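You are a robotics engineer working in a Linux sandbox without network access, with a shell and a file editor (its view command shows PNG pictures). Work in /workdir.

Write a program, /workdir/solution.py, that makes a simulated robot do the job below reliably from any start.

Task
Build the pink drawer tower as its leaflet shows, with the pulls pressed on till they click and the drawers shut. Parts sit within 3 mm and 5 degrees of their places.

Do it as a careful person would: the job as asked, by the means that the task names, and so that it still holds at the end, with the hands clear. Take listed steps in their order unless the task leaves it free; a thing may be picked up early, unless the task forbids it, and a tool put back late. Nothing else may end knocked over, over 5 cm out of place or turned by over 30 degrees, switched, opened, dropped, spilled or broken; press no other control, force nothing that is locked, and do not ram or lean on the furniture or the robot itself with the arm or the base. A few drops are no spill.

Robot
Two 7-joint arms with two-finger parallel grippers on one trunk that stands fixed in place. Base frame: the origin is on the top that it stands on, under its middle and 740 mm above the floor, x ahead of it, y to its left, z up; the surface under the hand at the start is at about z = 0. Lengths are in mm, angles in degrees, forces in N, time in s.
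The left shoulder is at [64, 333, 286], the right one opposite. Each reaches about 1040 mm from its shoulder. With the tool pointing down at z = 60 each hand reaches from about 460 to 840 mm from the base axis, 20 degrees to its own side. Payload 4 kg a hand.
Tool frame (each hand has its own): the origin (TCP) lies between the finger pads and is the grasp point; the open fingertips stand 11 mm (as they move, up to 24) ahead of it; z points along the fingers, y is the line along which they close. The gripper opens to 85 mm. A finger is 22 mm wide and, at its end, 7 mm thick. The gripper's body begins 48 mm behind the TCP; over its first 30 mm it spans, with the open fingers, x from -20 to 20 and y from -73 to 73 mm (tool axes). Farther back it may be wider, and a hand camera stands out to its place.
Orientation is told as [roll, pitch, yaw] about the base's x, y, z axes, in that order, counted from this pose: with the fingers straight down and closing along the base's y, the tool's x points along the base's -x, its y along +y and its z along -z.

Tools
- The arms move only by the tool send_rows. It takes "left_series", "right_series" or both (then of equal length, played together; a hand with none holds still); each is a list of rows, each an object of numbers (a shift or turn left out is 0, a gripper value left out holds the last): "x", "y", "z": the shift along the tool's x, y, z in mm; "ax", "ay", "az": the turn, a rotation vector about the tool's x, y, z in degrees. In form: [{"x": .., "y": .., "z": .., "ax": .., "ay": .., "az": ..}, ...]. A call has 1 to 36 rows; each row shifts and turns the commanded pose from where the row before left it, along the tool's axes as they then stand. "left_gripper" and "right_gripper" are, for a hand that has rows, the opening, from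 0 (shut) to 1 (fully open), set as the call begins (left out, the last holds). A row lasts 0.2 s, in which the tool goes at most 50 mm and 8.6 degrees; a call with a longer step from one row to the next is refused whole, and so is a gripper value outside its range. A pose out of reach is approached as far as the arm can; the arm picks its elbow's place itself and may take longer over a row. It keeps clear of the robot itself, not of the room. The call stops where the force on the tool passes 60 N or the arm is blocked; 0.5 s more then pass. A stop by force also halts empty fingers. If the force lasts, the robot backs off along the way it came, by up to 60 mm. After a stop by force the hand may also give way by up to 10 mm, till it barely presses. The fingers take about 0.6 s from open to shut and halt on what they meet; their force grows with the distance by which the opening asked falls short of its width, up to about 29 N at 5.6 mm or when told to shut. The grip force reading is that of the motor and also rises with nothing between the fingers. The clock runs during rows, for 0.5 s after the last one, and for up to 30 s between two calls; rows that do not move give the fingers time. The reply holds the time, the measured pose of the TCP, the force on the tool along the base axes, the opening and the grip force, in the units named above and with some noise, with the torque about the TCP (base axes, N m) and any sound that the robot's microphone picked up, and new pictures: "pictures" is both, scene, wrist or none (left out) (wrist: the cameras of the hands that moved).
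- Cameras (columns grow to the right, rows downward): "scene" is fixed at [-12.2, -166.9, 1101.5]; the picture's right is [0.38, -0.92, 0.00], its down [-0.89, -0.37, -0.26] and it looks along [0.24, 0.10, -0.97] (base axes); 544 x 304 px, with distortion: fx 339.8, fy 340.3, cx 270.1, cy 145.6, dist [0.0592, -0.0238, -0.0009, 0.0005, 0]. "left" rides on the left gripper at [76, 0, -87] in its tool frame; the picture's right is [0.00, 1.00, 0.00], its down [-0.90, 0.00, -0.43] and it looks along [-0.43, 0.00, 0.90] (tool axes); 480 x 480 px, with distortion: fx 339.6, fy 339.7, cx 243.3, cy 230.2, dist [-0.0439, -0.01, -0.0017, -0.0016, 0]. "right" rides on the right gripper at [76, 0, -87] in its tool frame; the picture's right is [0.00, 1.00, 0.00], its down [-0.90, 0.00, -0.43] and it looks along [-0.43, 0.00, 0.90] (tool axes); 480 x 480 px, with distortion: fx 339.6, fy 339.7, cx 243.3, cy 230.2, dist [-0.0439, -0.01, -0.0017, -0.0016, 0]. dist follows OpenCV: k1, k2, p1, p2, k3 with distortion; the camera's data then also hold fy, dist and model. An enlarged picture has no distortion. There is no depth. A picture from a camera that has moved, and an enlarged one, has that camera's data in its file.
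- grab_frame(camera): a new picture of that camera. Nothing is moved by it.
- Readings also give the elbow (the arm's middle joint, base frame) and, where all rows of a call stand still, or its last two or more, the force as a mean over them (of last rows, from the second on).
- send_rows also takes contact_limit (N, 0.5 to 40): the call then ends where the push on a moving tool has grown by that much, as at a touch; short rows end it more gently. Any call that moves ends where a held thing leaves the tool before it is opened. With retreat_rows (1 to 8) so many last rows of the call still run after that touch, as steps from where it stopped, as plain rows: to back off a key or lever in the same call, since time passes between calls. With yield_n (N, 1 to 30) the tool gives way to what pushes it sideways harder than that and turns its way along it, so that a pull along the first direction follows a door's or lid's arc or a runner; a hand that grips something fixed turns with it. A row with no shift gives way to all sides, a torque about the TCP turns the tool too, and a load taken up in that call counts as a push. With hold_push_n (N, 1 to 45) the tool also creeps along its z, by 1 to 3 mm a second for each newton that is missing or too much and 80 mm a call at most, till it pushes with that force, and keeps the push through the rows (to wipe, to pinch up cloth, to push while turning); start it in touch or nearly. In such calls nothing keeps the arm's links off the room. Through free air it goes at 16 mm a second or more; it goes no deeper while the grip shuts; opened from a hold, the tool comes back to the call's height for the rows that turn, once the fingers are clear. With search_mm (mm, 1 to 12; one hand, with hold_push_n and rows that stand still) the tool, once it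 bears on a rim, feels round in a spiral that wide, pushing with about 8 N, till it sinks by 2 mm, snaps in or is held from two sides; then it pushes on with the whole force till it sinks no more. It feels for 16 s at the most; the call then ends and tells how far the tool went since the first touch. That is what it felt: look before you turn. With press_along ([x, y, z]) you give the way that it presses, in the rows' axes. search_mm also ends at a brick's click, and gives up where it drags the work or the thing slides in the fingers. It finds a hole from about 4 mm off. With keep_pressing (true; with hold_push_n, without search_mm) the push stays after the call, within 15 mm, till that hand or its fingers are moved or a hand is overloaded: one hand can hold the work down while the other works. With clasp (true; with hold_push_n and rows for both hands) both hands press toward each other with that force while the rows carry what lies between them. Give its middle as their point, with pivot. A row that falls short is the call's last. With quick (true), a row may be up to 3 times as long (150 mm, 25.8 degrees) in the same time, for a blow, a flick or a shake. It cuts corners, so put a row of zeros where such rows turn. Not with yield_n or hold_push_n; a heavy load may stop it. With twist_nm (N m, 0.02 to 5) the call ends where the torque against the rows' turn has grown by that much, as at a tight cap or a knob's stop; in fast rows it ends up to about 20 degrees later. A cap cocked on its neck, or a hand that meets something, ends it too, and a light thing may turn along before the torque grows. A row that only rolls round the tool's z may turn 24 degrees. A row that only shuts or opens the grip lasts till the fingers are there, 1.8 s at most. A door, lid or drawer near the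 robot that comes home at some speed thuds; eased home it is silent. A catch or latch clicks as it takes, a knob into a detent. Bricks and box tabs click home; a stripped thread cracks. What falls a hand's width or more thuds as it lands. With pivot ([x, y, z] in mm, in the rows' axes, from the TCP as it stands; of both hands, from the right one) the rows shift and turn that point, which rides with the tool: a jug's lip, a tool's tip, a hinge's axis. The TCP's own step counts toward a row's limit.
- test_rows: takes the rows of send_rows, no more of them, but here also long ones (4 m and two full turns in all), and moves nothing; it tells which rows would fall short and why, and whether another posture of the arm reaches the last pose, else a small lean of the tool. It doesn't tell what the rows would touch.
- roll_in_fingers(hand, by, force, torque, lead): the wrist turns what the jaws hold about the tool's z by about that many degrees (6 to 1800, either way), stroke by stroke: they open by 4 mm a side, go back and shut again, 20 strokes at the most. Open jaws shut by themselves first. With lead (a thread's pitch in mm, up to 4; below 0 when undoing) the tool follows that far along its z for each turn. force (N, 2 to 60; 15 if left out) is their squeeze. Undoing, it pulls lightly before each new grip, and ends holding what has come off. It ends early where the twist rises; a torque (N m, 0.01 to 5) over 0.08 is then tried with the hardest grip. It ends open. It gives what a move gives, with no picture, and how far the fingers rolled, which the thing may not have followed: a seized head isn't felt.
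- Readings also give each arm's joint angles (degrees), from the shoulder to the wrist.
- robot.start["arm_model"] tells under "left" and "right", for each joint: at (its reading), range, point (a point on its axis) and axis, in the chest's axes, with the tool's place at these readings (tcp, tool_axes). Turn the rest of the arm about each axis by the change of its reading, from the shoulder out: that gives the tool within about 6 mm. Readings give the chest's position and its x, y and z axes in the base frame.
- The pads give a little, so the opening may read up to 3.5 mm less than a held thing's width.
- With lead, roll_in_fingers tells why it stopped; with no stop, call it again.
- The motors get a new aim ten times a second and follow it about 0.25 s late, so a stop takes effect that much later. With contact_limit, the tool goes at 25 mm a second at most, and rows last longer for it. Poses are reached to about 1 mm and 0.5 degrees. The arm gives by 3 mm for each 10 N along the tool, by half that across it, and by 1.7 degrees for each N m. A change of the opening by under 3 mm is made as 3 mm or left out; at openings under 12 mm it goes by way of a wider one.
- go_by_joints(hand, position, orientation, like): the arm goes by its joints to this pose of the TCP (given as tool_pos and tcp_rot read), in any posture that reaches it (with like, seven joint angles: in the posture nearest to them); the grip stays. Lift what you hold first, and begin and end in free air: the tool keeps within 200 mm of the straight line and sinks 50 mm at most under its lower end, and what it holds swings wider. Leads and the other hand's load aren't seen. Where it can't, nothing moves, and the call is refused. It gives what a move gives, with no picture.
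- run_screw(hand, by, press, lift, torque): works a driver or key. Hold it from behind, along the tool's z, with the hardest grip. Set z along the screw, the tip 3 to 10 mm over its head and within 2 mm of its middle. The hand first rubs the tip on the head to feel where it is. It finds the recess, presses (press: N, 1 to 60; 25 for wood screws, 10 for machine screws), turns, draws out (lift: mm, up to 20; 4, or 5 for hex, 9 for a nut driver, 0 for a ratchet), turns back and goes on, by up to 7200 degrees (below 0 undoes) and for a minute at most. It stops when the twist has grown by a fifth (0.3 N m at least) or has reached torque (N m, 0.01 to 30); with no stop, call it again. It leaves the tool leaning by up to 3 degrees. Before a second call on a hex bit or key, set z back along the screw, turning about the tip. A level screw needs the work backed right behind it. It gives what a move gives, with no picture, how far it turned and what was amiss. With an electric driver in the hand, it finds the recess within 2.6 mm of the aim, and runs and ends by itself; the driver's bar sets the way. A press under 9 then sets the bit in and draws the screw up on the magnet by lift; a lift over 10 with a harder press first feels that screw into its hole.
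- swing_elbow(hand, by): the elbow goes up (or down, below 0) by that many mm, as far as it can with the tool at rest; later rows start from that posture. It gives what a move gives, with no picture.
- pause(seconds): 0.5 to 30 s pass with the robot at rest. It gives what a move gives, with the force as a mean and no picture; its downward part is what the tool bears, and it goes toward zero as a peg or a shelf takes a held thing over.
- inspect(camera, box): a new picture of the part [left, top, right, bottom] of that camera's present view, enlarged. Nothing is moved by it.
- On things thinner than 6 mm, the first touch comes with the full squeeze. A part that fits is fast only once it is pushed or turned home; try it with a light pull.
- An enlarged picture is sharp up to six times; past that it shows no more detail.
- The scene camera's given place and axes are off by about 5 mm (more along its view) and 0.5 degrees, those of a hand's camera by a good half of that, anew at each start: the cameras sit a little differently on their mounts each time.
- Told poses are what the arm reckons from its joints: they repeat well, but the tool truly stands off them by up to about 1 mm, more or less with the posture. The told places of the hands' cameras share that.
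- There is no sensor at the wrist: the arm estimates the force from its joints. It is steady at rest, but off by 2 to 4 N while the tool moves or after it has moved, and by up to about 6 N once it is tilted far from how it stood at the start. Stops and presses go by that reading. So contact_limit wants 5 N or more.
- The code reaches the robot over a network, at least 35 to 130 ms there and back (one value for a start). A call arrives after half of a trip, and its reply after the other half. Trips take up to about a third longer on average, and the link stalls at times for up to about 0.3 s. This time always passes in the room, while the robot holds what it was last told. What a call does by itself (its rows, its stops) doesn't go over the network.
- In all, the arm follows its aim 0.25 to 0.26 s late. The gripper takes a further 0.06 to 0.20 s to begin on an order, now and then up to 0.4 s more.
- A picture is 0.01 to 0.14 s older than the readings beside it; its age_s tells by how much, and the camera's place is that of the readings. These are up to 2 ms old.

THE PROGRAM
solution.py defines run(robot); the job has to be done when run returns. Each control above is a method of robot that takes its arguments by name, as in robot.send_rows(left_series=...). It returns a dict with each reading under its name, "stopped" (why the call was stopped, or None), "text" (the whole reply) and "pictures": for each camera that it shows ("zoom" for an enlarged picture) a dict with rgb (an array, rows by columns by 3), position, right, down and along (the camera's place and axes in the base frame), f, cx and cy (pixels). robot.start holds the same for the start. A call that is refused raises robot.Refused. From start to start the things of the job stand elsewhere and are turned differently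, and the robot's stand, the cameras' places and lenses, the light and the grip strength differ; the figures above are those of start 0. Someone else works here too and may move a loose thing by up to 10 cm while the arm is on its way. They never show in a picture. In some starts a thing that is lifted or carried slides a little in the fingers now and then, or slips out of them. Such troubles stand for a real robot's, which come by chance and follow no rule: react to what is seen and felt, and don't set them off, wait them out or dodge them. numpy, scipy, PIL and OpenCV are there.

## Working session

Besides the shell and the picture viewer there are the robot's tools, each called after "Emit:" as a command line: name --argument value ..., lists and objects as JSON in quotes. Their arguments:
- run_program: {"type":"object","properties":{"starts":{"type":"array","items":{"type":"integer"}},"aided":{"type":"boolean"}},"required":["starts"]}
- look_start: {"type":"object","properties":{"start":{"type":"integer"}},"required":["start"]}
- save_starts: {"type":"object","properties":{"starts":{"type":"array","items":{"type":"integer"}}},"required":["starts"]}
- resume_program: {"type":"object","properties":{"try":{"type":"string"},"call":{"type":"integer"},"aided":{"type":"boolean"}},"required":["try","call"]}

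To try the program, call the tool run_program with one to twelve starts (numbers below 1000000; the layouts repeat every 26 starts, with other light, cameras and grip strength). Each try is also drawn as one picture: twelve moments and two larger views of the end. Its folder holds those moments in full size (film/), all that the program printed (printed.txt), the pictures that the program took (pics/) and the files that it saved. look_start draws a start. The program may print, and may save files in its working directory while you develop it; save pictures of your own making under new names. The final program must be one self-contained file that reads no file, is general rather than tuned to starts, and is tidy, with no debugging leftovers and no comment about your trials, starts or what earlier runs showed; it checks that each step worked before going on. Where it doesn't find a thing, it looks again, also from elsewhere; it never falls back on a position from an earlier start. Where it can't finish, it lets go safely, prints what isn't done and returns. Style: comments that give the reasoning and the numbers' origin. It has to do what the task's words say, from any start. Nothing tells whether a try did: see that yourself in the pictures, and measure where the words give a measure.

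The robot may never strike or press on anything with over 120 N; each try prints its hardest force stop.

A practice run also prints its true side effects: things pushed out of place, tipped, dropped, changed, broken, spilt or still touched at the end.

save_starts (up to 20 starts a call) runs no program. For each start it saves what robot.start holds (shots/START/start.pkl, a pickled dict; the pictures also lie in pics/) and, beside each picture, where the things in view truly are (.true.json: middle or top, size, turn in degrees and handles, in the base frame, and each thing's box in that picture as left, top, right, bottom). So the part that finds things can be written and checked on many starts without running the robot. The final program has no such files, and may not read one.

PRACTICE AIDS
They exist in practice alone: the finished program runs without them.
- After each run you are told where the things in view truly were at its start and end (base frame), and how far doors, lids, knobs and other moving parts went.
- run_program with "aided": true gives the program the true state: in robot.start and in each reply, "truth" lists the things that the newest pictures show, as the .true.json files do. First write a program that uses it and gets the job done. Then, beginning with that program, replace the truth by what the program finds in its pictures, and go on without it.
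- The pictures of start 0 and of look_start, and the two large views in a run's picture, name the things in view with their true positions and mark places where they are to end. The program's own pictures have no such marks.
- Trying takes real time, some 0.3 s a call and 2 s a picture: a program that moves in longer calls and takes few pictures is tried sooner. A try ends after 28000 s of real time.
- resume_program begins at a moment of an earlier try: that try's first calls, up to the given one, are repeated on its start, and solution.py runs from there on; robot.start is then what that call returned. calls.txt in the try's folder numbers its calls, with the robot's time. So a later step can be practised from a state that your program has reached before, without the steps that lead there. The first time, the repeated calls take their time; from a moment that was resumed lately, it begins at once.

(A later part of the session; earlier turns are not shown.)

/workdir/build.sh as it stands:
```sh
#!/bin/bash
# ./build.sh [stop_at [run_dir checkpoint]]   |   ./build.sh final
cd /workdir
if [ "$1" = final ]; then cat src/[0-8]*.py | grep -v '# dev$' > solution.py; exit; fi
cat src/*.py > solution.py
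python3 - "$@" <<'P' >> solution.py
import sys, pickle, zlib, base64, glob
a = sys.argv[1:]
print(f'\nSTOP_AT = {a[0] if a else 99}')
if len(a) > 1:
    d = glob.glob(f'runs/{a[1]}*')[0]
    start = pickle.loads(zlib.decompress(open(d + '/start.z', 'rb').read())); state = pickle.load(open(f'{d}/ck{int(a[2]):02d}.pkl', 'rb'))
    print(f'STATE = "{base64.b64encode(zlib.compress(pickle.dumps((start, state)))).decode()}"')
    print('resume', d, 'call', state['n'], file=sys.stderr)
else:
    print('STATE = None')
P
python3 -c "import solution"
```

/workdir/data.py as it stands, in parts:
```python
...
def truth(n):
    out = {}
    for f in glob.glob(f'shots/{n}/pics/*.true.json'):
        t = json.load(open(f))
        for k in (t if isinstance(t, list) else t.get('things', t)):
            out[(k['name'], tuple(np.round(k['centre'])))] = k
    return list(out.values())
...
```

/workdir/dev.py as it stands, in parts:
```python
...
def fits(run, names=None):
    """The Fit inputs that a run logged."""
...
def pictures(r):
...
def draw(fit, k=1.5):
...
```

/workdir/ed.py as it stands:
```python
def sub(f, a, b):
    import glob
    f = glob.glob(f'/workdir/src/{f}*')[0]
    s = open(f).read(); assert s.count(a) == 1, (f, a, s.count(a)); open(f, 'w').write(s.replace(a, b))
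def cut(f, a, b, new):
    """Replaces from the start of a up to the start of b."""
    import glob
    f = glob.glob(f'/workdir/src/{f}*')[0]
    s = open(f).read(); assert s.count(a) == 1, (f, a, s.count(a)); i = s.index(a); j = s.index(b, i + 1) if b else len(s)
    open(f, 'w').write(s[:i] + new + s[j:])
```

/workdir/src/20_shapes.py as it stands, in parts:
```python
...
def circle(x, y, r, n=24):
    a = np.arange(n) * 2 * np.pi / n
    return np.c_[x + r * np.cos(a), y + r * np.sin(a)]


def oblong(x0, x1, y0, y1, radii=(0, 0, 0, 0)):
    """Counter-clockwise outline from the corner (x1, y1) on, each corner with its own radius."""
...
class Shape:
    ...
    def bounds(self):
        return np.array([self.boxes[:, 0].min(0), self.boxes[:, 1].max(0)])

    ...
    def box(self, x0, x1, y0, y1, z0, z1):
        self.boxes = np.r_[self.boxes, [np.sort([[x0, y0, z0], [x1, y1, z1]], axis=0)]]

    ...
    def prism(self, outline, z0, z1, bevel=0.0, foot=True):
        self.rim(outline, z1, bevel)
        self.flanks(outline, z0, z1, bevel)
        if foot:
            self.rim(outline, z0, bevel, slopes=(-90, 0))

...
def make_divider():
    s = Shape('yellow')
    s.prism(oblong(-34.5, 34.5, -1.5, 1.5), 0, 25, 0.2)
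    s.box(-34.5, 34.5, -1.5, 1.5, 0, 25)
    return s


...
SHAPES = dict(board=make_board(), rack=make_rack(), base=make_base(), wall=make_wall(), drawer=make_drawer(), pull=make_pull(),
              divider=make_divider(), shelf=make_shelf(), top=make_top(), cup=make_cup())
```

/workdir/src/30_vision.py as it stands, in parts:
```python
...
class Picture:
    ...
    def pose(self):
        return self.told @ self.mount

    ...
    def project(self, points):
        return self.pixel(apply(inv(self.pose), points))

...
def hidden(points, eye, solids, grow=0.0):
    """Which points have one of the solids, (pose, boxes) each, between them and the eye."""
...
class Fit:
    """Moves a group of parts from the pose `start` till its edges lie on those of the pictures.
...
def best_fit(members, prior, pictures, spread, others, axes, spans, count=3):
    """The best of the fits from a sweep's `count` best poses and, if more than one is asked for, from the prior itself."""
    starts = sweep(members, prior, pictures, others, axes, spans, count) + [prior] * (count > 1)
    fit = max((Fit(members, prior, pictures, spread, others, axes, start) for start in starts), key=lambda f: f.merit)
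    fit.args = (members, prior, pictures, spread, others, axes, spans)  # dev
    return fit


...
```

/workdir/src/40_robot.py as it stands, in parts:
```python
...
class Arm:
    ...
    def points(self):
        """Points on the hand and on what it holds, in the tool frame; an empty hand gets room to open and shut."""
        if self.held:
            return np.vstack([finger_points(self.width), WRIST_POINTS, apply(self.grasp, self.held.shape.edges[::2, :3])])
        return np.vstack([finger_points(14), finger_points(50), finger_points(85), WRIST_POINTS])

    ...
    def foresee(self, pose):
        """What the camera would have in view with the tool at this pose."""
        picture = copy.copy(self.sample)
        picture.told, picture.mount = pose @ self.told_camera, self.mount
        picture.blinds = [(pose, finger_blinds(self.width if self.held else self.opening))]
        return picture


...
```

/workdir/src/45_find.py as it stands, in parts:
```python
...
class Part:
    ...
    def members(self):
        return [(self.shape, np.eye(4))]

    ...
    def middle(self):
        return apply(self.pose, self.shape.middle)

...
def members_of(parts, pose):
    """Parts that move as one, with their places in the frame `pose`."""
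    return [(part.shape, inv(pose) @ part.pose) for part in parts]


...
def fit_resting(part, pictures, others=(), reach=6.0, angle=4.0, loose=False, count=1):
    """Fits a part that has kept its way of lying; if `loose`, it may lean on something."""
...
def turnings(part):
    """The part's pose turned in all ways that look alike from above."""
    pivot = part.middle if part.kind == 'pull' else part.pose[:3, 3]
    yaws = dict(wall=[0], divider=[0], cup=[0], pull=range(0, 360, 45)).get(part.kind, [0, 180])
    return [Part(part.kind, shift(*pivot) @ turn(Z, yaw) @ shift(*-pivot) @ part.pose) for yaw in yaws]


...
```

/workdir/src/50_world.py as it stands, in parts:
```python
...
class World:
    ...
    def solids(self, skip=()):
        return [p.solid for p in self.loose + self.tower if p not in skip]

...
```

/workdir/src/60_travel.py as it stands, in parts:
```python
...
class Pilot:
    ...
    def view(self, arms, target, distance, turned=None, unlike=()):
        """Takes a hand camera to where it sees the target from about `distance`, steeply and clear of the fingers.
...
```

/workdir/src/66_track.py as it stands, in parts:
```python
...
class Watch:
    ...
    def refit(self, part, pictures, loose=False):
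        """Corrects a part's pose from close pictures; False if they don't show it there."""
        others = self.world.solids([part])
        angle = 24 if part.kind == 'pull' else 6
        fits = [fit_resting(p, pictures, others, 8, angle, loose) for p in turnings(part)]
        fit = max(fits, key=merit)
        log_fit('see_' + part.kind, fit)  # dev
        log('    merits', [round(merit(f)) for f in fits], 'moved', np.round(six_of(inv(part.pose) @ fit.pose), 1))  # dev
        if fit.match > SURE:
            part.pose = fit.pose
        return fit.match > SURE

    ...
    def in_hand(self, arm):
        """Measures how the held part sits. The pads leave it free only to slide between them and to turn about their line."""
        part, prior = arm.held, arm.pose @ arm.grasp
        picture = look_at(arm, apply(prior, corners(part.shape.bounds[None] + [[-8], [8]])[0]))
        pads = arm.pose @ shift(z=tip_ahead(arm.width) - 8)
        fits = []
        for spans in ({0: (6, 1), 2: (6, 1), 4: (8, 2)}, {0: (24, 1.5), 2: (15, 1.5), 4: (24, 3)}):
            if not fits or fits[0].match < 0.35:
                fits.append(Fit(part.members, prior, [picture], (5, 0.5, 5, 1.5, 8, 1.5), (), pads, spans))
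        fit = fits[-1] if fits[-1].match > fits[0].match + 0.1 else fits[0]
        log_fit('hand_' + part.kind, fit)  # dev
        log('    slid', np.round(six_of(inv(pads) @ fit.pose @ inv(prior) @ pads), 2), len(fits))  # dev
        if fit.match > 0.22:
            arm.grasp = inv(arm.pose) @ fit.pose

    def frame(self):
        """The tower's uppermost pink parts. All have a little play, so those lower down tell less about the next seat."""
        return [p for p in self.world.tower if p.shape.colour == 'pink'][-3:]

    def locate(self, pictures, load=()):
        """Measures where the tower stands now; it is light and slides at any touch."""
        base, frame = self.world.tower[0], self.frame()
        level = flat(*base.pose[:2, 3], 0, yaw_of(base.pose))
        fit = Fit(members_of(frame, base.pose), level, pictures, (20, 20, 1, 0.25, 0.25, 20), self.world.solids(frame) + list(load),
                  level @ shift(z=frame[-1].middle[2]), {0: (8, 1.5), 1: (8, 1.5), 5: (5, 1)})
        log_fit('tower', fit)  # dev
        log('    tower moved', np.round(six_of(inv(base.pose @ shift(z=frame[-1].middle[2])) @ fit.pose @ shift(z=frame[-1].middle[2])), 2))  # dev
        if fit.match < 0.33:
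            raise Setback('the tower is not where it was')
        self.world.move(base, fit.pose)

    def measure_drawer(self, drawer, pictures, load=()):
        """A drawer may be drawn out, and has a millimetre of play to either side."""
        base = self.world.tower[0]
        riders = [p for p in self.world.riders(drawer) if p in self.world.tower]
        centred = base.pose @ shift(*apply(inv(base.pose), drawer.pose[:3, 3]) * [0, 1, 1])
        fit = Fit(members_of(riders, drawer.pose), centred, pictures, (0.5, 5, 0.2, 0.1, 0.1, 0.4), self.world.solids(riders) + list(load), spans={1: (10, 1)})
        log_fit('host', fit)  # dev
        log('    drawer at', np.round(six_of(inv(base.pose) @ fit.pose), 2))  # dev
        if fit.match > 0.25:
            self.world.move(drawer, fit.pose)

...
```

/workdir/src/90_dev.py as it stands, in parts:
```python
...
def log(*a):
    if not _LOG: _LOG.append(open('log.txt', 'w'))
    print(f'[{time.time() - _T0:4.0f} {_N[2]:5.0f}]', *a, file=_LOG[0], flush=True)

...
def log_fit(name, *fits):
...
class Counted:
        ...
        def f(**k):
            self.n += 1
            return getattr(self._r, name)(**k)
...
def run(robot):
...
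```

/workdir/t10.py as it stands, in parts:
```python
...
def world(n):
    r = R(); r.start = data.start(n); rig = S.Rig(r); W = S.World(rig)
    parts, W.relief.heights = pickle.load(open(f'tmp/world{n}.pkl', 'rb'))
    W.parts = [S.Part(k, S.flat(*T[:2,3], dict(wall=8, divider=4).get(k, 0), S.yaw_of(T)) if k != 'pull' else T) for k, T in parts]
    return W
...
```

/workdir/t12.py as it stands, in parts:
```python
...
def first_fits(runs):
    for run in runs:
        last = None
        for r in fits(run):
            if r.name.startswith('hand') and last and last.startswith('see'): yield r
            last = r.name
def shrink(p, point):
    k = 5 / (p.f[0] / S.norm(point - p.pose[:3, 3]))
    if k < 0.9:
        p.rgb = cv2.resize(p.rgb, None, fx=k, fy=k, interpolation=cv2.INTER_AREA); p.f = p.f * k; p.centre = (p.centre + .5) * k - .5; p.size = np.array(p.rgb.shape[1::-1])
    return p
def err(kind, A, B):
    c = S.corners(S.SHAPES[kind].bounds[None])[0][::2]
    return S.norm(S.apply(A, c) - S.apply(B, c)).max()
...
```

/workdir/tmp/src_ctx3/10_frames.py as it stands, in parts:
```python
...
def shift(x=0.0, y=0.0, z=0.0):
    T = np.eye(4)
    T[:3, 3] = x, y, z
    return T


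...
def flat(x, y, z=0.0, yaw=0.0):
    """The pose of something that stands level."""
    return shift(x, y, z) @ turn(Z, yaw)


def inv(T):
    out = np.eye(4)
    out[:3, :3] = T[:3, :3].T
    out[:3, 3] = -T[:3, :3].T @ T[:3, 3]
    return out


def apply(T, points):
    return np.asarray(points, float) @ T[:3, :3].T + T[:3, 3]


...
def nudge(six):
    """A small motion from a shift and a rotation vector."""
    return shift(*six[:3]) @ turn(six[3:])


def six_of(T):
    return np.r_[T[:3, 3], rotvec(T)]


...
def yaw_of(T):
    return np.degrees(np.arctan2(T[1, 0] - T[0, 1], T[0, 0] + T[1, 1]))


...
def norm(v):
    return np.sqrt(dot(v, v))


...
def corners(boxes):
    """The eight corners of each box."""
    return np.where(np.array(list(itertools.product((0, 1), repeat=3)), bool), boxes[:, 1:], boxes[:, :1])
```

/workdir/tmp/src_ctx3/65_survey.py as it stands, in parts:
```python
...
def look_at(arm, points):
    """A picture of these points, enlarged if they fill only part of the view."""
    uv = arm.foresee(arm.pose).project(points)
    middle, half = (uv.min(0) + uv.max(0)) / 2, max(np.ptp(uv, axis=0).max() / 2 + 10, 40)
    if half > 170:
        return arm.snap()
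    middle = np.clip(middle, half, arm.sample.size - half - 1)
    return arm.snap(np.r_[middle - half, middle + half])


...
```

View /workdir/tmp/m.png

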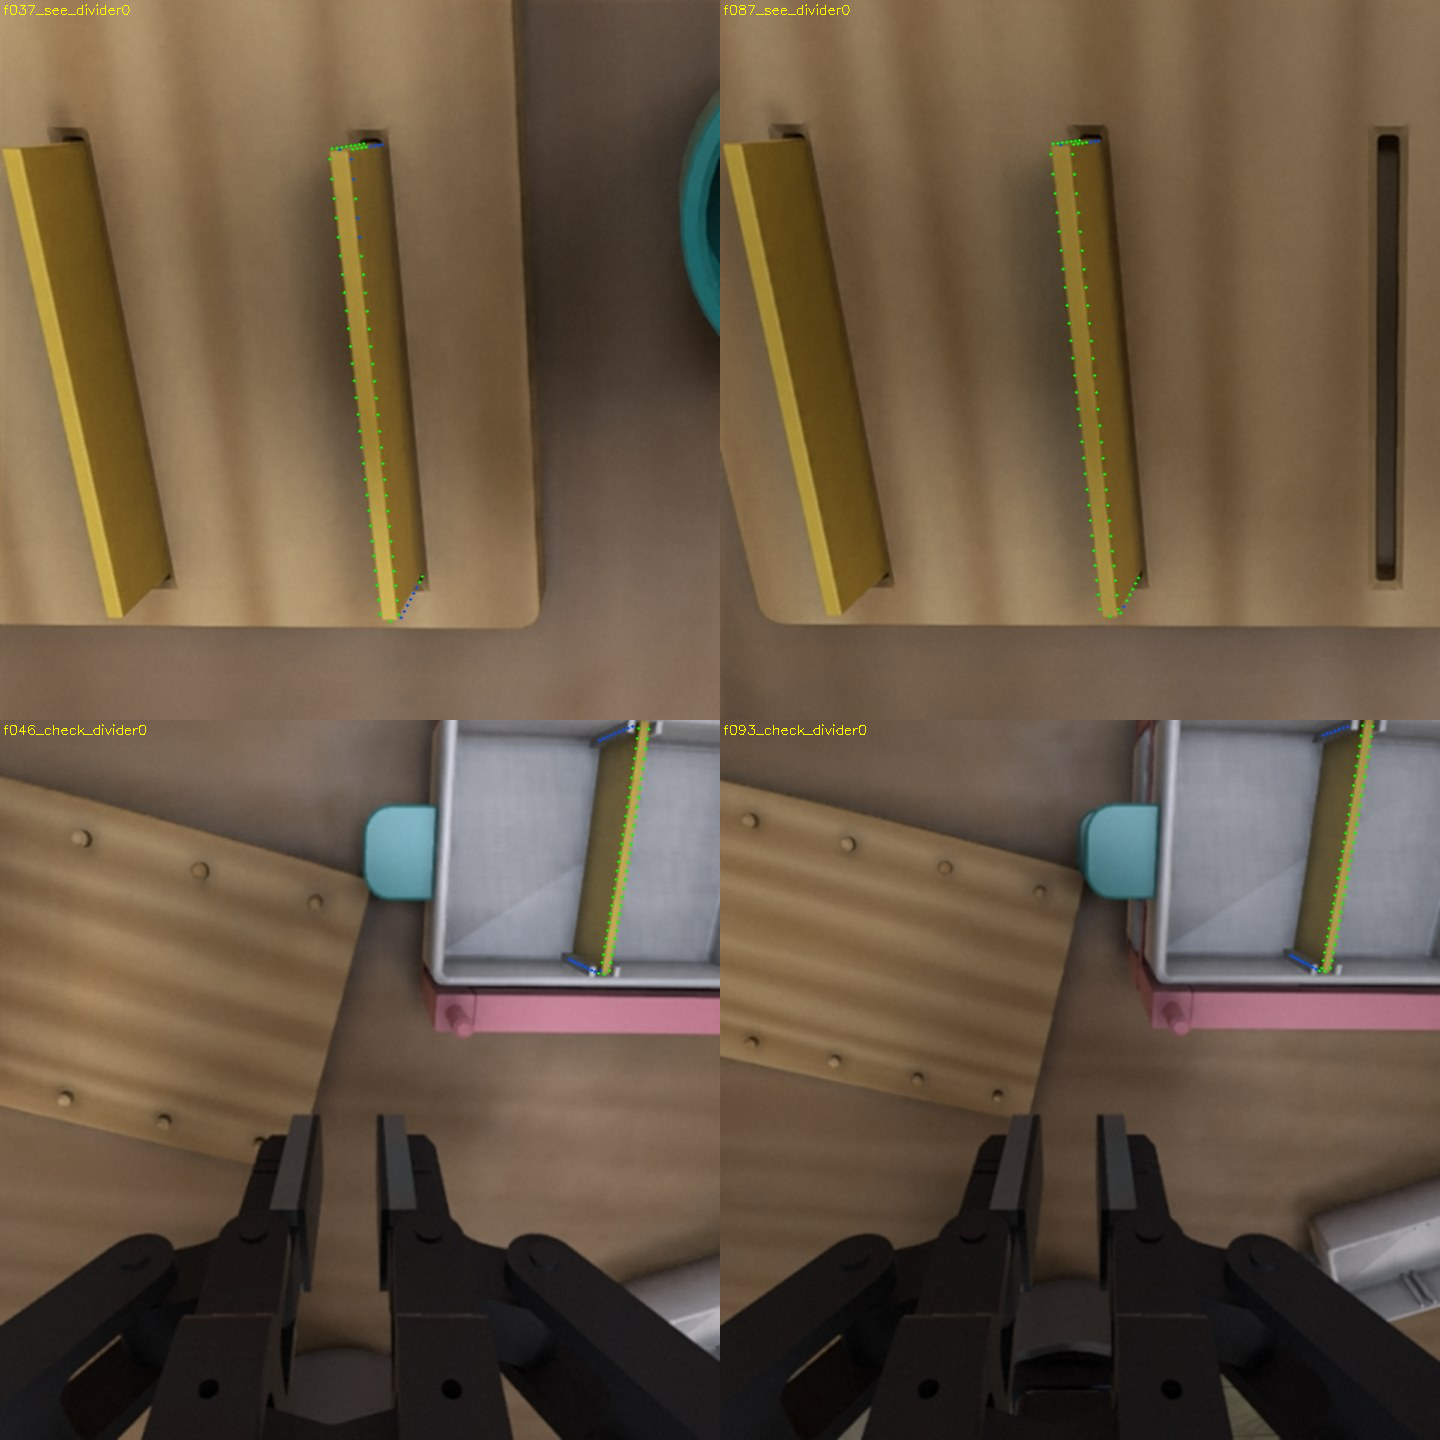

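```bash
cd /workdir; cat > t14.py <<'E'
from t12 import *
R = [r for r in first_fits(['020_start27', '020_start34']) if r.kinds[0][0]=='divider']
ims=[]
for r in R:
    p = pictures(r)[0]; k=4
    im = cv2.resize(p.rgb[:, :, ::-1], None, fx=k, fy=k, interpolation=cv2.INTER_CUBIC)
    im = np.clip(im*1.6,0,255).astype(np.uint8)
    c = S.apply(r.prior, S.corners(S.SHAPES['divider'].bounds[None])[0]); uv = (p.project(c)+.5)*k-.5
    for u in uv: cv2.circle(im, tuple(np.int32(u)), 3, (0,0,255), -1)
    top = uv[uv[:,1].argmin()].astype(int)
    ims.append(im[max(top[1]-80,0):max(top[1]-80,0)+500, top[0]-120:top[0]+120]); print(p.f[0]/S.norm(c[0]-p.pose[:3,3]))
cv2.imwrite('tmp/m.png', np.hstack(ims))
E
python3 t14.py; grep -n "divider" runs/020_start34*/log.txt | head -5; ./sm 020_start34 | grep -i divider | cut -c1-330
```

```text
4.708385942848073
4.736388960266348
4.702488068094139
4.720196672605603
4.7234351175091005
24:[  60    77] found Counter({'wall': 6, 'drawer': 3, 'divider': 3, 'pull': 3, 'shelf': 2, 'top': 1, 'base': 1, 'cup': 1})
73:[ 124   217]   part divider [ 497.8 -324.5    5.7] 90.2 0.0 0.73
74:[ 124   217]   part divider [ 409.8 -325.     6. ] 90.0 0.0 0.65
75:[ 124   217]   part divider [ 454.1 -324.7    5. ] 89.9 0.0 0.65
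438:[ 406   660] PLAN divider [ 410. -325.   18.] right width 3.0 cost 0.04 leans 0 0 
 found Counter({'wall': 6, 'drawer': 3, 'divider': 3, 'pull': 3, 'shelf': 2, 'top': 1, 'base': 1, 'cu se.68 se.49 se.62 se.58
5: divider R w3.0 c0.04 se.58 ha.51 to.60 ho.44 v5 <the divider does not go in> ha.53 to.58 ho.48 v4 v4 v29 v29 v-1 to.55 ho.55 ch.61 ok
11: divider R w3.0 c0.03 se.61 ha.51 to.63 ho.59 v-0 to.66 ho.59 ch.63 ok
17: divider R w3.0 c0.03 se.61 ha.51 to.65 ho.61 v0 to.65 ho.57 ch.52 ok
```

View /workdir/tmp/m.png

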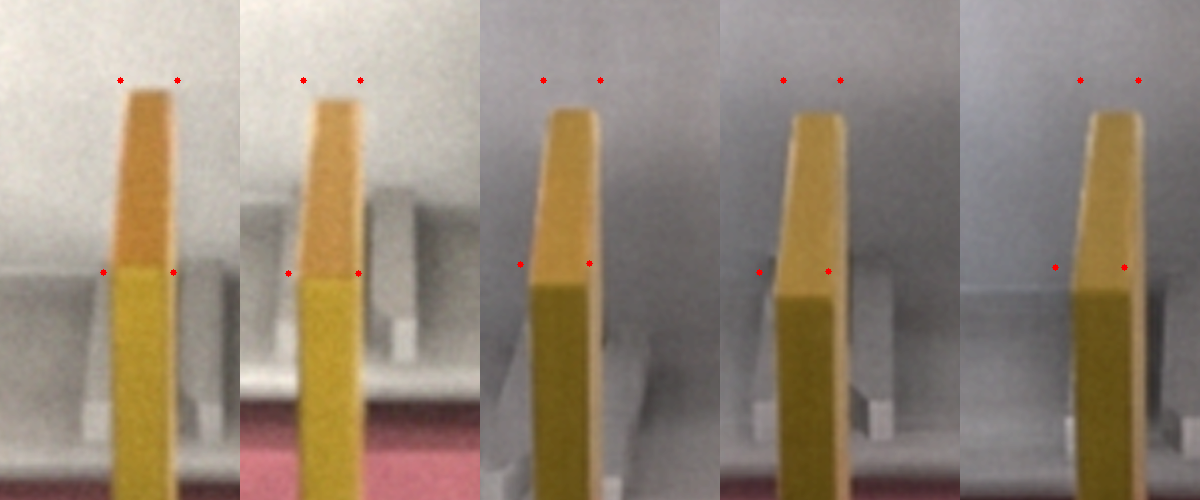

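```bash
cd /workdir; python3 - <<'E'
from ed import *
sub('20', "s.prism(oblong(-34.5, 34.5, -1.5, 1.5), 0, 25, 0.2)\n    s.box(-34.5, 34.5, -1.5, 1.5, 0, 25)", "s.prism(oblong(-34.5, 34.5, -1.3, 1.3), 0.7, 25, 0.2)\n    s.box(-34.5, 34.5, -1.3, 1.3, 0, 25)")
sub('65', "max(np.ptp(uv, axis=0).max() / 2 + 10, 40)", "max(np.ptp(uv, axis=0).max() / 2 + 10, least)")
sub('65', "    uv = arm.foresee(arm.pose).project(points)\n", "    view = arm.foresee(arm.pose)\n    uv = view.project(points)\n    least = max(40, 40 * view.f[0] / norm(points.mean(0) - view.pose[:3, 3]))  # over 6 pixels to the mm, bevels blur the edges\n")
sub('66', "fit_resting(p, pictures, others, 8, angle, loose) for p in turnings(part)]", "fit_resting(p, pictures, others, 8, angle, loose, 2) for p in turnings(part)]")
cut('66', "        fits = []\n        for spans in", "    def frame(self):", '''        pictures, spread = [picture], (3, 0.5, 3, 1, 5, 1)
        fit = best_fit(part.members, prior, pictures, spread, (), pads, {0: (1, 1), 2: (1, 1)}, 2)
        # Things behind the part have edges too, so a slide is only believed if it fits clearly better.
        for reach, gain in ((8, 0.03), (24, 0.1)):
            if reach == 8 or fit.match < 0.4:
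                slid = best_fit(part.members, prior, pictures, np.multiply(spread, [reach / 8, 1, reach / 8, 1, reach / 8, 1]), (), pads,
                                {0: (reach, 0.75 + reach / 32), 2: (0.6 * reach + 3, 0.75 + reach / 32), 4: (reach + 4, 1.5 + reach / 16)}, 4)
                fit = slid if slid.match > fit.match + gain else fit
        log_fit('hand_' + part.kind, fit)  # dev
        log('    slid', np.round(six_of(inv(pads) @ fit.pose @ inv(prior) @ pads), 2))  # dev
        if fit.match > 0.25:
            arm.grasp = inv(arm.pose) @ fit.pose

''')
sub('66', """        fit = Fit(members_of(frame, base.pose), level, pictures, (20, 20, 1, 0.25, 0.25, 20), self.world.solids(frame) + list(load),
                  level @ shift(z=frame[-1].middle[2]), {0: (8, 1.5), 1: (8, 1.5), 5: (5, 1)})""",
"""        level = flat(*base.pose[:2, 3], 0, yaw_of(base.pose))
        fit = best_fit(members_of(frame, base.pose), level, pictures, (8, 8, 1, 0.25, 0.25, 8), self.world.solids(frame) + list(load),
                       level @ shift(z=frame[-1].middle[2]), {0: (9, 1.5), 1: (9, 1.5), 5: (6, 1)})""")
sub('66', "        level = flat(*base.pose[:2, 3], 0, yaw_of(base.pose))\n        level = ", "        level = ")
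sub('66', "fit = Fit(members_of(riders, drawer.pose), centred, pictures, (0.5, 5, 0.2, 0.1, 0.1, 0.4), self.world.solids(riders) + list(load), spans={1: (10, 1)})",
 "fit = best_fit(members_of(riders, drawer.pose), centred, pictures, (0.5, 5, 0.2, 0.1, 0.1, 0.4), self.world.solids(riders) + list(load),\n                       centred, {1: (10, 1)})")
E
grep -n "def sub" -A12 ed.py; python3 -c "
import data
for t in data.truth(21): print(t['name'], t['centre'], t['size'], end='; ')
"; ./sm 020_start27 | cut -c1-330
```

```text
1:def sub(f, a, b):
2-    import glob
3-    f = glob.glob(f'/workdir/src/{f}*')[0]
4-    s = open(f).read(); assert s.count(a) == 1, (f, a, s.count(a)); open(f, 'w').write(s.replace(a, b))
5-def cut(f, a, b, new):
6-    """Replaces from the start of a up to the start of b."""
7-    import glob
8-    f = glob.glob(f'/workdir/src/{f}*')[0]
9-    s = open(f).read(); assert s.count(a) == 1, (f, a, s.count(a)); i = s.index(a); j = s.index(b, i + 1) if b else len(s)
10-    open(f, 'w').write(s[:i] + new + s[j:])
tower base [296.0, -73.0, 9.0] [102.0, 112.0, 18.0]; side wall [222.0, 79.0, 33.0] [12.0, 112.0, 49.0]; side wall [238.0, 116.0, 33.0] [12.0, 112.0, 49.0]; tower drawer [313.0, -194.0, 15.0] [76.0, 119.0, 30.0]; drawer divider [411.0, -324.0, 17.0] [69.0, 3.0, 25.0]; tower shelf [455.0, 58.0, 9.0] [102.0, 112.0, 17.0]; side wall [254.0, 153.0, 33.0] [12.0, 112.0, 49.0]; side wall [270.0, 189.0, 33.0] [12.0, 112.0, 49.0]; tower drawer [289.0, -305.0, 15.0] [76.0, 119.0, 30.0]; drawer divider [455.0, -324.0, 17.0] [69.0, 3.0, 25.0]; tower shelf [496.0, 310.0, 9.0] [102.0, 112.0, 17.0]; side wall [287.0, 226.0, 33.0] [12.0, 112.0, 49.0]; side wall [303.0, 262.0, 33.0] [12.0, 112.0, 49.0]; tower drawer [454.0, -195.0, 15.0] [76.0, 119.0, 30.0]; drawer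 divider [499.0, -324.0, 17.0] [69.0, 3.0, 25.0]; tower top [435.0, -77.0, 8.0] [102.0, 112.0, 16.0];  found Counter({'wall': 6, 'drawer': 3, 'divider': 3, 'pull': 3, 'shelf': 2, 'top': 1, 'base': 1, 'cu se.69 se.64 se.53 se.25(f004)
1: wall R w12 c0.25 se.67 ha.46 to.69 v0 to.71 ch.59 ok
2: wall R w12 c0.21 se.67 ha.37(f011) to.60 v2 to.63 ch.57 ok
3: drawer L w2.8 c0.15 se.68 <the drawer lies otherwise than planned for> drawer L w2.8 c0.15 se.64 ha.37(f017) SLID[-3,0,-3,-1,-9,0] to.48 TM[-1.8,-1.1,0.1,-0.4] v26 <the drawer does not go in> ha.33(f019) SLID[2,0,0,0,5,0] to.47 v27 v26 v2 to.40 ch.70 CK[1.0,1.3,-5.8,-0.6,-1.3,0.1] to.44 TM[0.8,1.7,-4.6,-0.1] ch.61 CK[0.6,-0.3
4: pull R w26.0 c2.11 se.52 ha.43 to.57 TM[0.6,-0.6,5.0,0.1] ho.63 "heard: snap" v1 to.46 ho.49 ch.49 CK[-1.0,-0.1,-2.0,0.2,-0.8,-0.3]
5: divider R w3.0 c0.13 se.58 ha.52 to.62 ho.59 v1 to.64 ho.50 ch.68 ok
6: shelf R w26.5 c1.46 se.57 ha.60 to.63 v-0 to.51 ch.56 ok
7: wall R w12 c0.21 se.68 ha.35(f045) SLID[1,0,-5,0,0,0] to.58 v5 <the wall does not go in> ha.38(f047) SLID[-1,0,2,0,7,0] to.57 v9 v8 v7 v6 v6 <the wall does not go in> ha.27(f049) SLID[1,0,-7,0,5,0] to.55 <something is in the way of the wall> ha.46 SLID[0,0,6,-1,-2,0] v1 wall R w12 c0.21 se.49 ha.43 to.57 v-1 to.62 ch.60 ok
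8: wall R w12 c0.04 se.66 ha.57 to.57 v1 to.60 ch.56 ok
9: drawer R w2.8 c0.1 se.64 ha.33(f063) SLID[-3,0,-1,0,-11,0] to.52 <something is in the way of the drawer> ha.35(f065) SLID[3,0,1,0,11,0] to.57 v-0 to.65 ch.62 ok
10: pull R w26.0 c5.46 STOP se.62 ha.51 v-1 se.62 pull L w26.0 c1.78 se.45 ha.44 SLID[-1,0,3,0,3,0] to.39(f074) TM[2.7,0.8,0.6,0.1] ho.39(f075) v10 <the pull does not go in> ha.57 to.42 ho.43 v-5 <the pull found nothing to rest on> ha.30(f079) SLID[-2,0,3,0,-3,0] to.50 ho.01(f081) <something is in the way of the pull> ha.46 v-9 
11: divider R w3.0 c0.05 se.64 ha.40 to.55 TM[-1.6,1.3,-0.9,-0.3] ho.67 v1 to.53 TM[-0.4,-0.1,1.7,0.1] ho.50 ch.69 ok
12: <no shelf can be brought to its place> <no shelf can be brought to its place> <no shelf can be brought to its place> <no shelf can be brought to its place> <no shelf can be brought to its place> <no shelf can be brought to its place> <no shelf can be brought to its place> <no shelf can be brought to its place> <no shelf can 
```

```bash
cd /workdir; ./build.sh; cat > t13.py <<'E'
from t12 import *
R = list(first_fits(sys.argv[1].split(',')))
ims=[]; rng=np.random.default_rng(0)
def hand(r, prior, pads):
    pics = [shrink(p, prior[:3, 3]) for p in pictures(r)]; spread=(3, 0.5, 3, 1, 5, 1)
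    fit = S.best_fit(members(r), prior, pics, spread, (), pads, {0: (1, 1), 2: (1, 1)}, 2); ms=[fit.match]
    for reach, gain in ((8, 0.03), (24, 0.1)):
        if reach == 8 or fit.match < 0.4:
            slid = S.best_fit(members(r), prior, pics, np.multiply(spread, [reach / 8, 1, reach / 8, 1, reach / 8, 1]), (), pads,
                            {0: (reach, 0.75 + reach / 32), 2: (0.6 * reach + 3, 0.75 + reach / 32), 4: (reach + 4, 1.5 + reach / 16)}, 4)
            fit = slid if slid.match > fit.match + gain else fit; ms.append(slid.match)
    return fit, np.array(ms)
import time
for kind in sys.argv[2:]:
  for r in [r for r in R if r.kinds[0][0]==kind]:
    t=time.time(); ref, ms = hand(r, r.prior, r.axes); t=time.time()-t
    six = S.six_of(S.inv(r.axes) @ ref.pose @ S.inv(r.prior) @ r.axes)
    errs=[]
    for k in range(4):
        M = r.axes @ S.nudge(rng.uniform(-1, 1, 6) * [6, 0, 6, 0, 8, 0])
        f,_ = hand(r, M @ S.inv(r.axes) @ ref.pose, M); errs.append(err(kind, f.pose, ref.pose))
    print(kind, r.run[-2:], r.n, six, ms, 'recover', np.round(errs,1), f'{t:.1f}s', flush=True)
    im = cv2.resize(draw(ref, 500/ref.pairs[0][0].picture.size[0])[0], (500,500)); cv2.putText(im, f'{r.n} {ref.match:.2f} {np.round(six[[0,2,4]],1)}', (5,20), 0, .7, (255,255,255), 2); ims.append(im)
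while len(ims)%3: ims.append(0*ims[0])
cv2.imwrite('tmp/m.png', np.vstack([np.hstack(ims[i:i+3]) for i in range(0,len(ims),3)]))
E
python3 t13.py 020_start27,020_start34 wall pull divider; python3 t13.py 020_start27,020_start34 drawer shelf top
```

```text
wall 27 6 [-0.14 -0.32  0.1  -0.26 -0.18  0.04] [0.53 0.53] recover [0.6 0.1 0.2 0.4] 0.4s
wall 27 11 [-0.8  -0.46  0.11 -0.28 -0.18 -0.15] [0.52 0.52] recover [0.7 0.4 0.8 0.1] 0.4s
wall 27 45 [-0.25 -0.29 -0.04 -0.23 -0.2  -0.24] [0.53 0.53] recover [0.4 0.3 0.4 0.1] 0.3s
wall 27 53 [-0.57 -0.17 -1.23 -0.13  0.11 -0.13] [0.48 0.51] recover [2.3 2.3 2.3 2.7] 0.3s
wall 27 58 [-0.46 -0.18  0.81 -0.15 -0.32  0.11] [0.6 0.6] recover [0.7 0.2 0.2 0.4] 0.3s
wall 34 6 [ 0.72 -0.66 -0.15 -0.07 -0.1  -0.11] [0.5 0.5] recover [0.6 0.8 0.6 0.4] 0.4s
wall 34 14 [-0.42  0.07 -0.32 -0.06  0.21 -0.15] [0.56 0.56] recover [0.4 0.1 0.3 0.4] 0.3s
wall 34 19 [-0.62 -0.21  0.23 -0.22  0.06 -0.05] [0.55 0.55] recover [0.3 0.1 0.9 0.3] 0.3s
wall 34 57 [-0.25 -0.09 -0.34 -0.1   0.14  0.08] [0.48 0.48] recover [0.8 0.5 0.5 5.9] 0.3s
wall 34 64 [ 0.3   0.24 -0.3   0.07  0.55 -0.31] [0.63 0.63] recover [0.1 0.3 0.1 0.2] 0.3s
wall 34 100 [0.43 0.05 0.38 0.04 0.24 0.17] [0.56 0.56] recover [0.4 0.6 0.5 0.1] 0.3s
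wall 34 105 [ 1.   -0.8   0.48 -0.33 -0.36 -0.07] [0.59 0.58] recover [0.2 0.6 0.4 0.3] 0.3s
pull 27 26 [-0.8   0.05 -0.24 -0.19  2.52  0.17] [0.53 0.53] recover [1.  2.7 0.8 3.4] 0.2s
pull 27 70 [ 0.09  0.04 -0.47  0.49 -0.82 -0.33] [0.62 0.62] recover [0.9 0.3 1.8 1.2] 0.2s
pull 27 73 [-0.59 -0.05  2.31  0.27  2.85 -0.19] [0.54 0.57] recover [1.7 1.5 3.1 2.7] 0.3s
pull 27 87 [ 2.36  0.36  3.68 -0.3   1.72  0.29] [0.15 0.69] recover [2.7 1.4 2.8 2.6] 0.2s
pull 34 31 [-1.48 -0.13 -1.92 -0.25  0.67  0.47] [0.58 0.59] recover [2.4 1.1 1.  0.3] 0.2s
pull 34 78 [ 0.88  0.37 -0.5  -0.29 -2.99  0.34] [0.55 0.55] recover [8.  0.4 1.2 2.8] 0.2s
pull 34 81 [-0.75 -0.14 -1.01  0.19  1.2  -0.04] [0.71 0.7 ] recover [0.2 1.7 0.1 0.2] 0.2s
pull 34 115 [-0.19 -0.16 -0.91  0.18 -2.29 -0.11] [0.6 0.6] recover [6.7 5.  2.1 5.9] 0.2s
pull 34 118 [-0.97 -0.16 -1.5   0.2  -0.86 -0.05] [0.66 0.66] recover [0.2 0.2 0.1 2.7] 0.2s
divider 27 33 [-0.33  0.02 -0.01 -0.07 -0.15  0.2 ] [0.56 0.56] recover [8.2 6.4 1.5 4. ] 0.3s
divider 27 94 [-0.71  0.04 -0.22 -0.08 -0.36  0.33] [0.5 0.5] recover [10.   6.4  5.6  3.1] 0.2s
divider 34 38 [-1.25  0.02 -0.11  0.02 -0.81  0.32] [0.6 0.6] recover [5.8 4.2 4.5 6.5] 0.2s
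divider 34 88 [-1.44  0.21  0.02 -0.05 -0.78  0.49] [0.56 0.63] recover [5.9 4.6 9.5 7.9] 0.2s
divider 34 125 [-1.4   0.24 -0.   -0.04 -0.9   0.55] [0.64 0.64] recover [5.6 6.7 4.5 7.2] 0.2s
drawer 27 17 [-0.18 -0.63 -1.33 -0.31 -0.78 -0.29] [0.53 0.53] recover [5.9 0.3 2.1 5.1] 0.5s
drawer 27 63 [ 0.48 -0.32  0.67  0.07 -0.17  0.1 ] [0.48 0.48] recover [3.3 1.9 3.2 0.5] 0.5s
drawer 34 26 [ 0.32  0.06  1.02 -0.28 -0.11 -0.07] [0.51 0.51] recover [3.1 0.3 4.5 0.3] 0.5s
drawer 34 69 [ 0.02  0.25  0.28  0.02 -0.22  0.17] [0.4 0.4] recover [0.2 1.2 1.4 1.5] 0.5s
drawer 34 110 [ 0.29  0.4   0.44  0.49 -0.04  0.15] [0.48 0.48] recover [3.8 1.7 2.7 3.4] 0.5s
shelf 27 40 [-0.42 -0.02 -0.08 -0.1  -0.39 -0.09] [0.62 0.62] recover [0.4 0.3 0.3 0.1] 0.7s
shelf 34 52 [-0.58  0.07  0.2   0.13  0.26 -0.13] [0.65 0.65] recover [0.2 0.1 0.3 0.3] 0.4s
shelf 34 95 [ 2.18  0.15  0.47  0.05  0.29 -0.04] [0.64 0.64] recover [0.1 0.1 0.4 0.3] 0.5s
top 34 132 [ 0.15  0.2   0.62  0.3  -0.42 -0.2 ] [0.6 0.6] recover [0.2 0.1 0.2 0.1] 0.6s
top 34 136 [-0.14  0.15  0.2   0.24 -0.03 -0.19] [0.63 0.63] recover [0.1 0.1 0.1 0.1] 0.6s
top 34 140 [-0.09 -0.39  0.09  0.04  0.08  0.93] [0.63 0.63] recover [0.1 0.1 0.1 0.1] 0.6s
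top 34 147 [ 0.75 -0.52  0.31 -0.24  0.44  2.44] [0.64 0.64] recover [0.1 0.1 0.1 0.1] 0.5s
top 34 151 [-0.16 -0.24  0.32 -0.18  0.46 -0.09] [0.6 0.6] recover [0.1 0.  0.  0.2] 0.6s
top 34 155 [ 0.79  0.64 -0.1   0.25 -0.47  0.09] [0.6 0.6] recover [0.1 0.2 0.2 0.2] 0.5s
top 34 159 [-0.54  0.1  -0.02 -0.04 -0.13 -0.19] [0.58 0.58] recover [0.  0.  0.1 0.2] 0.5s
top 34 165 [0.3  0.26 0.12 0.6  0.35 0.1 ] [0.59 0.59] recover [0.2 0.2 0.2 0.4] 0.5s
top 34 171 [-0.27 -0.69  0.2  -0.1   0.35 -0.08] [0.56 0.55] recover [0.1 0.2 0.2 0.2] 0.6s
```

View /workdir/tmp/m.png

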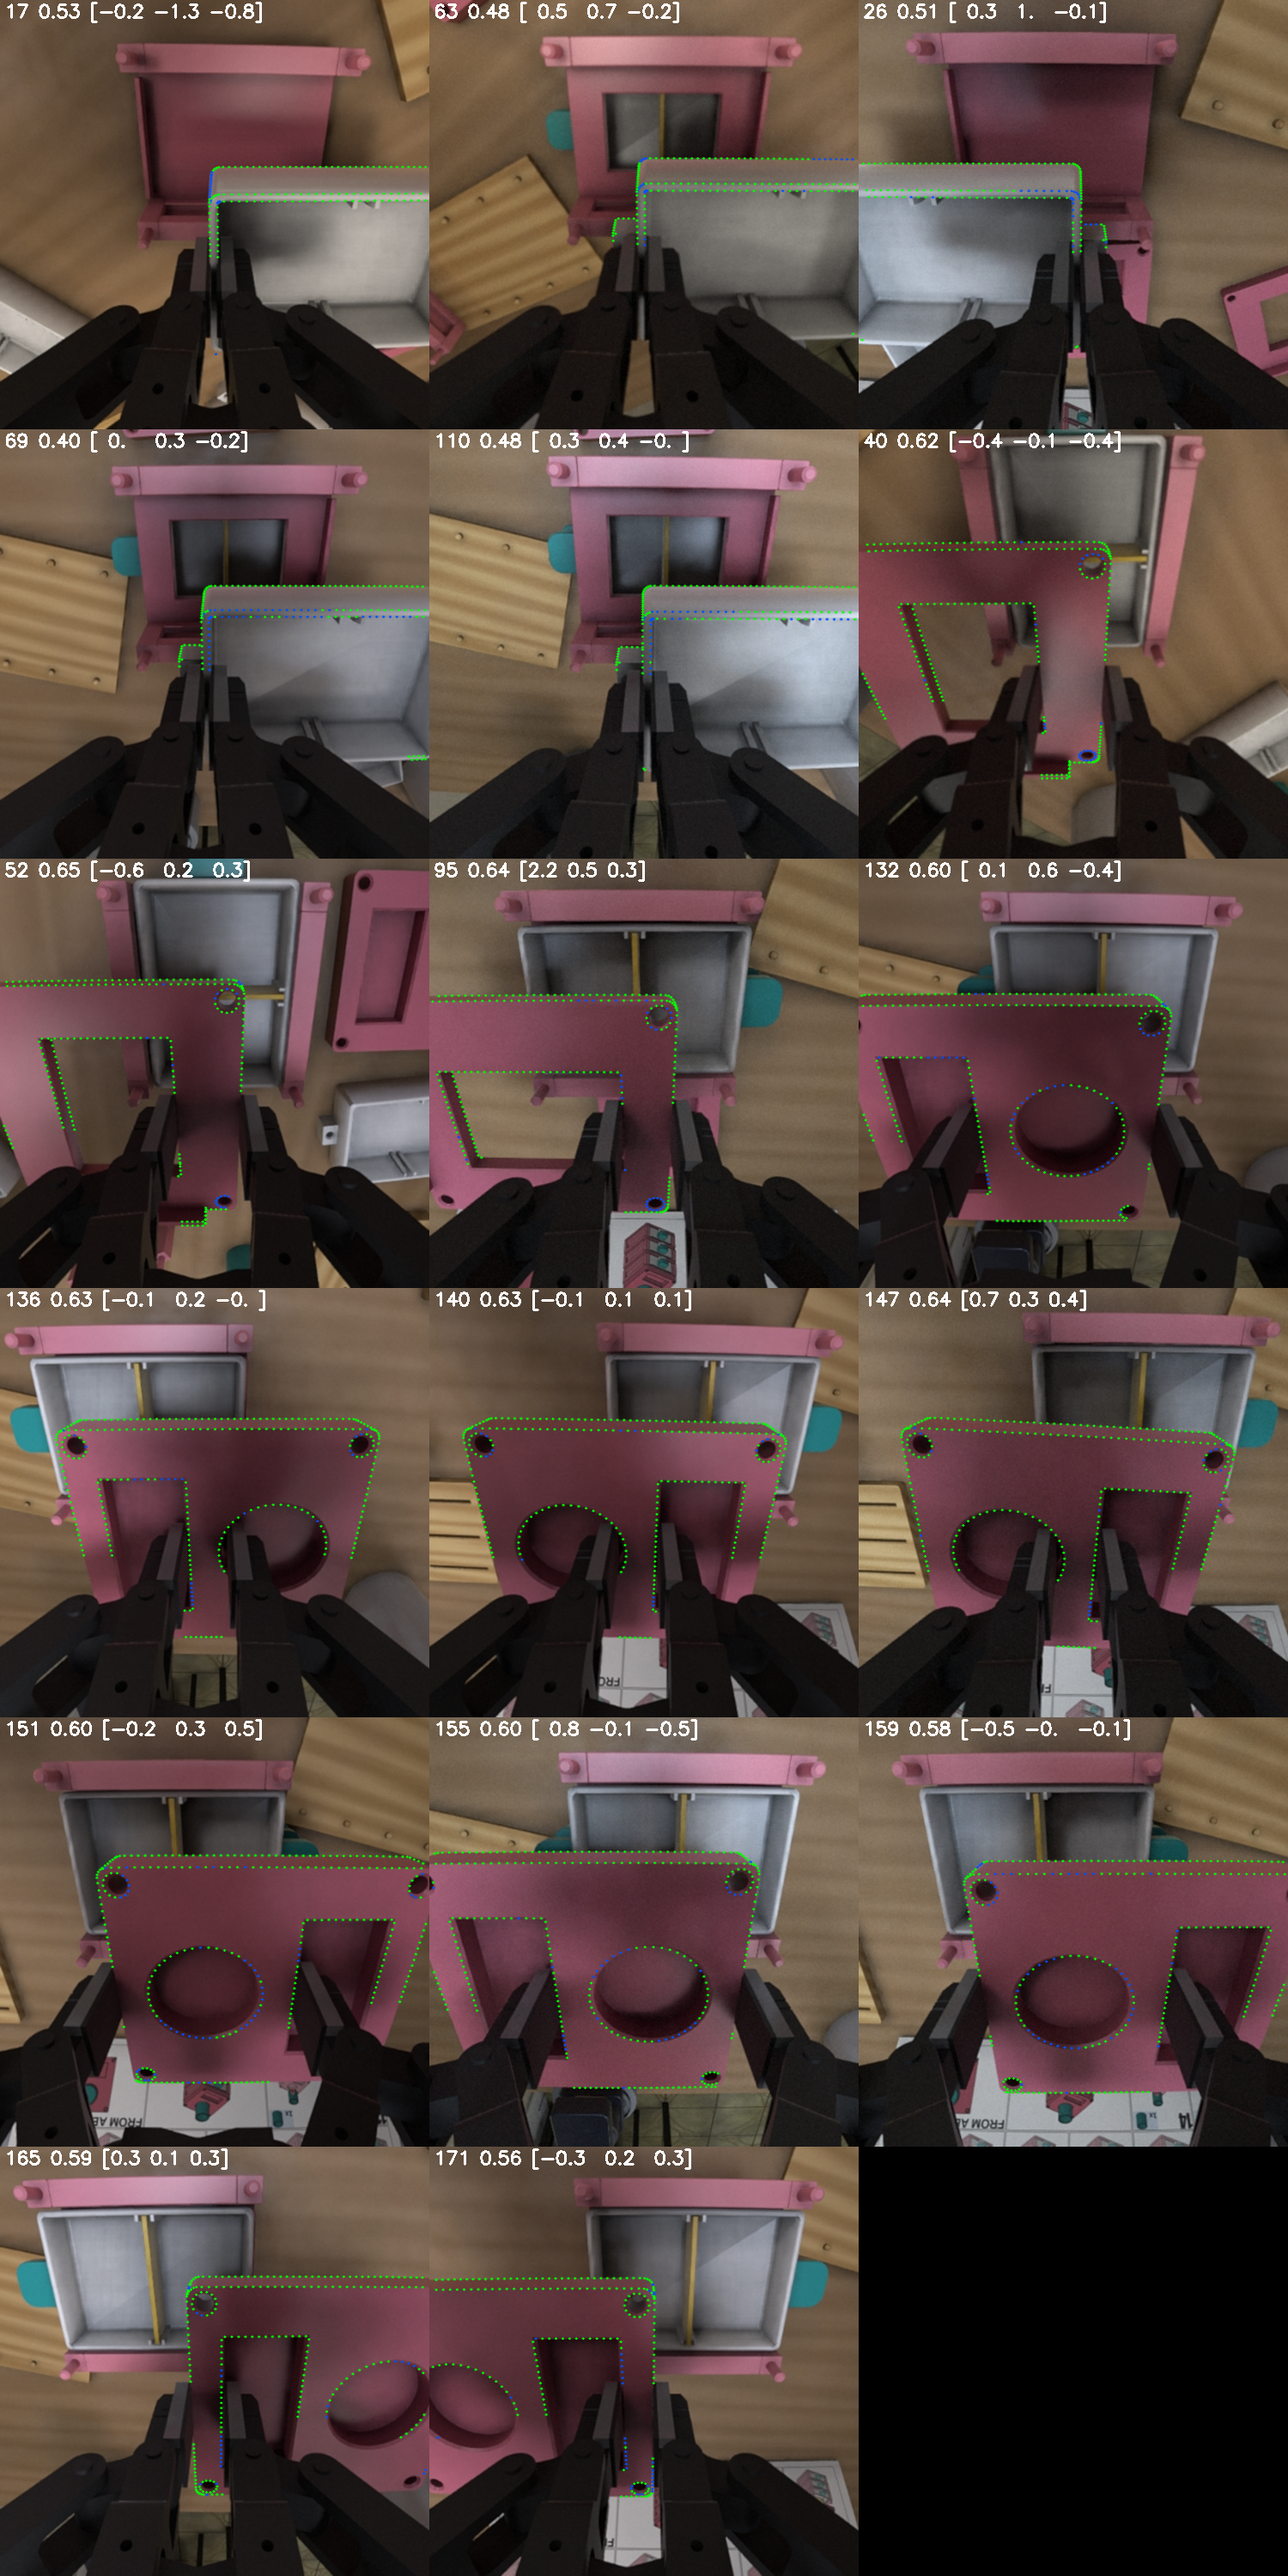

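```bash
cd /workdir; cat > t14.py <<'E'
from t12 import *
R = [r for r in fits('020_start34', 'see_drawer')][:1] + [r for r in fits('020_start27', 'see_drawer')][-1:]
ims=[]
for r in R:
    p = pictures(r)[0]; k=2.5
    f = S.best_fit(members(r), r.pose, [p], (3,3,3,1,1,3), (), r.pose, {0:(1,1)}, 2); print(f.match, S.six_of(f.pose))
    im = cv2.resize(p.rgb[:, :, ::-1], None, fx=k, fy=k, interpolation=cv2.INTER_CUBIC)
    pts = [(s*x, t*y, z) for s in (-1,1) for t in (-1,1) for x in (35.2, 32.2) for y in (2, 4) for z in (26,)] + [(s*35.2, y, 4) for s in (-1,1) for y in np.arange(-50,51,10)]+ [(x, s*51.2, 4) for s in (-1,1) for x in np.arange(-30,31,10)]
    P = S.apply(f.pose, pts); ok = ~S.hidden(P + 0.7*S.Z, p.pose[:3,3], [(f.pose, S.SHAPES['drawer'].boxes)], -0.3)
    uv = (p.project(P[ok])+.5)*k-.5
    for u in uv: cv2.circle(im, tuple(np.int32(u+.5)), 2, (0,0,255), -1)
    ims.append(im[150:1050,150:1050])
cv2.imwrite('tmp/m.png', np.hstack(ims))
E
python3 t14.py
```

```text
0.6756085397457493 [ 284.08 -191.43    1.55   -0.37   -0.34  -86.15]
0.6884028822283967 [ 472.5  -202.85   -0.77    0.29    0.59  -81.  ]
```

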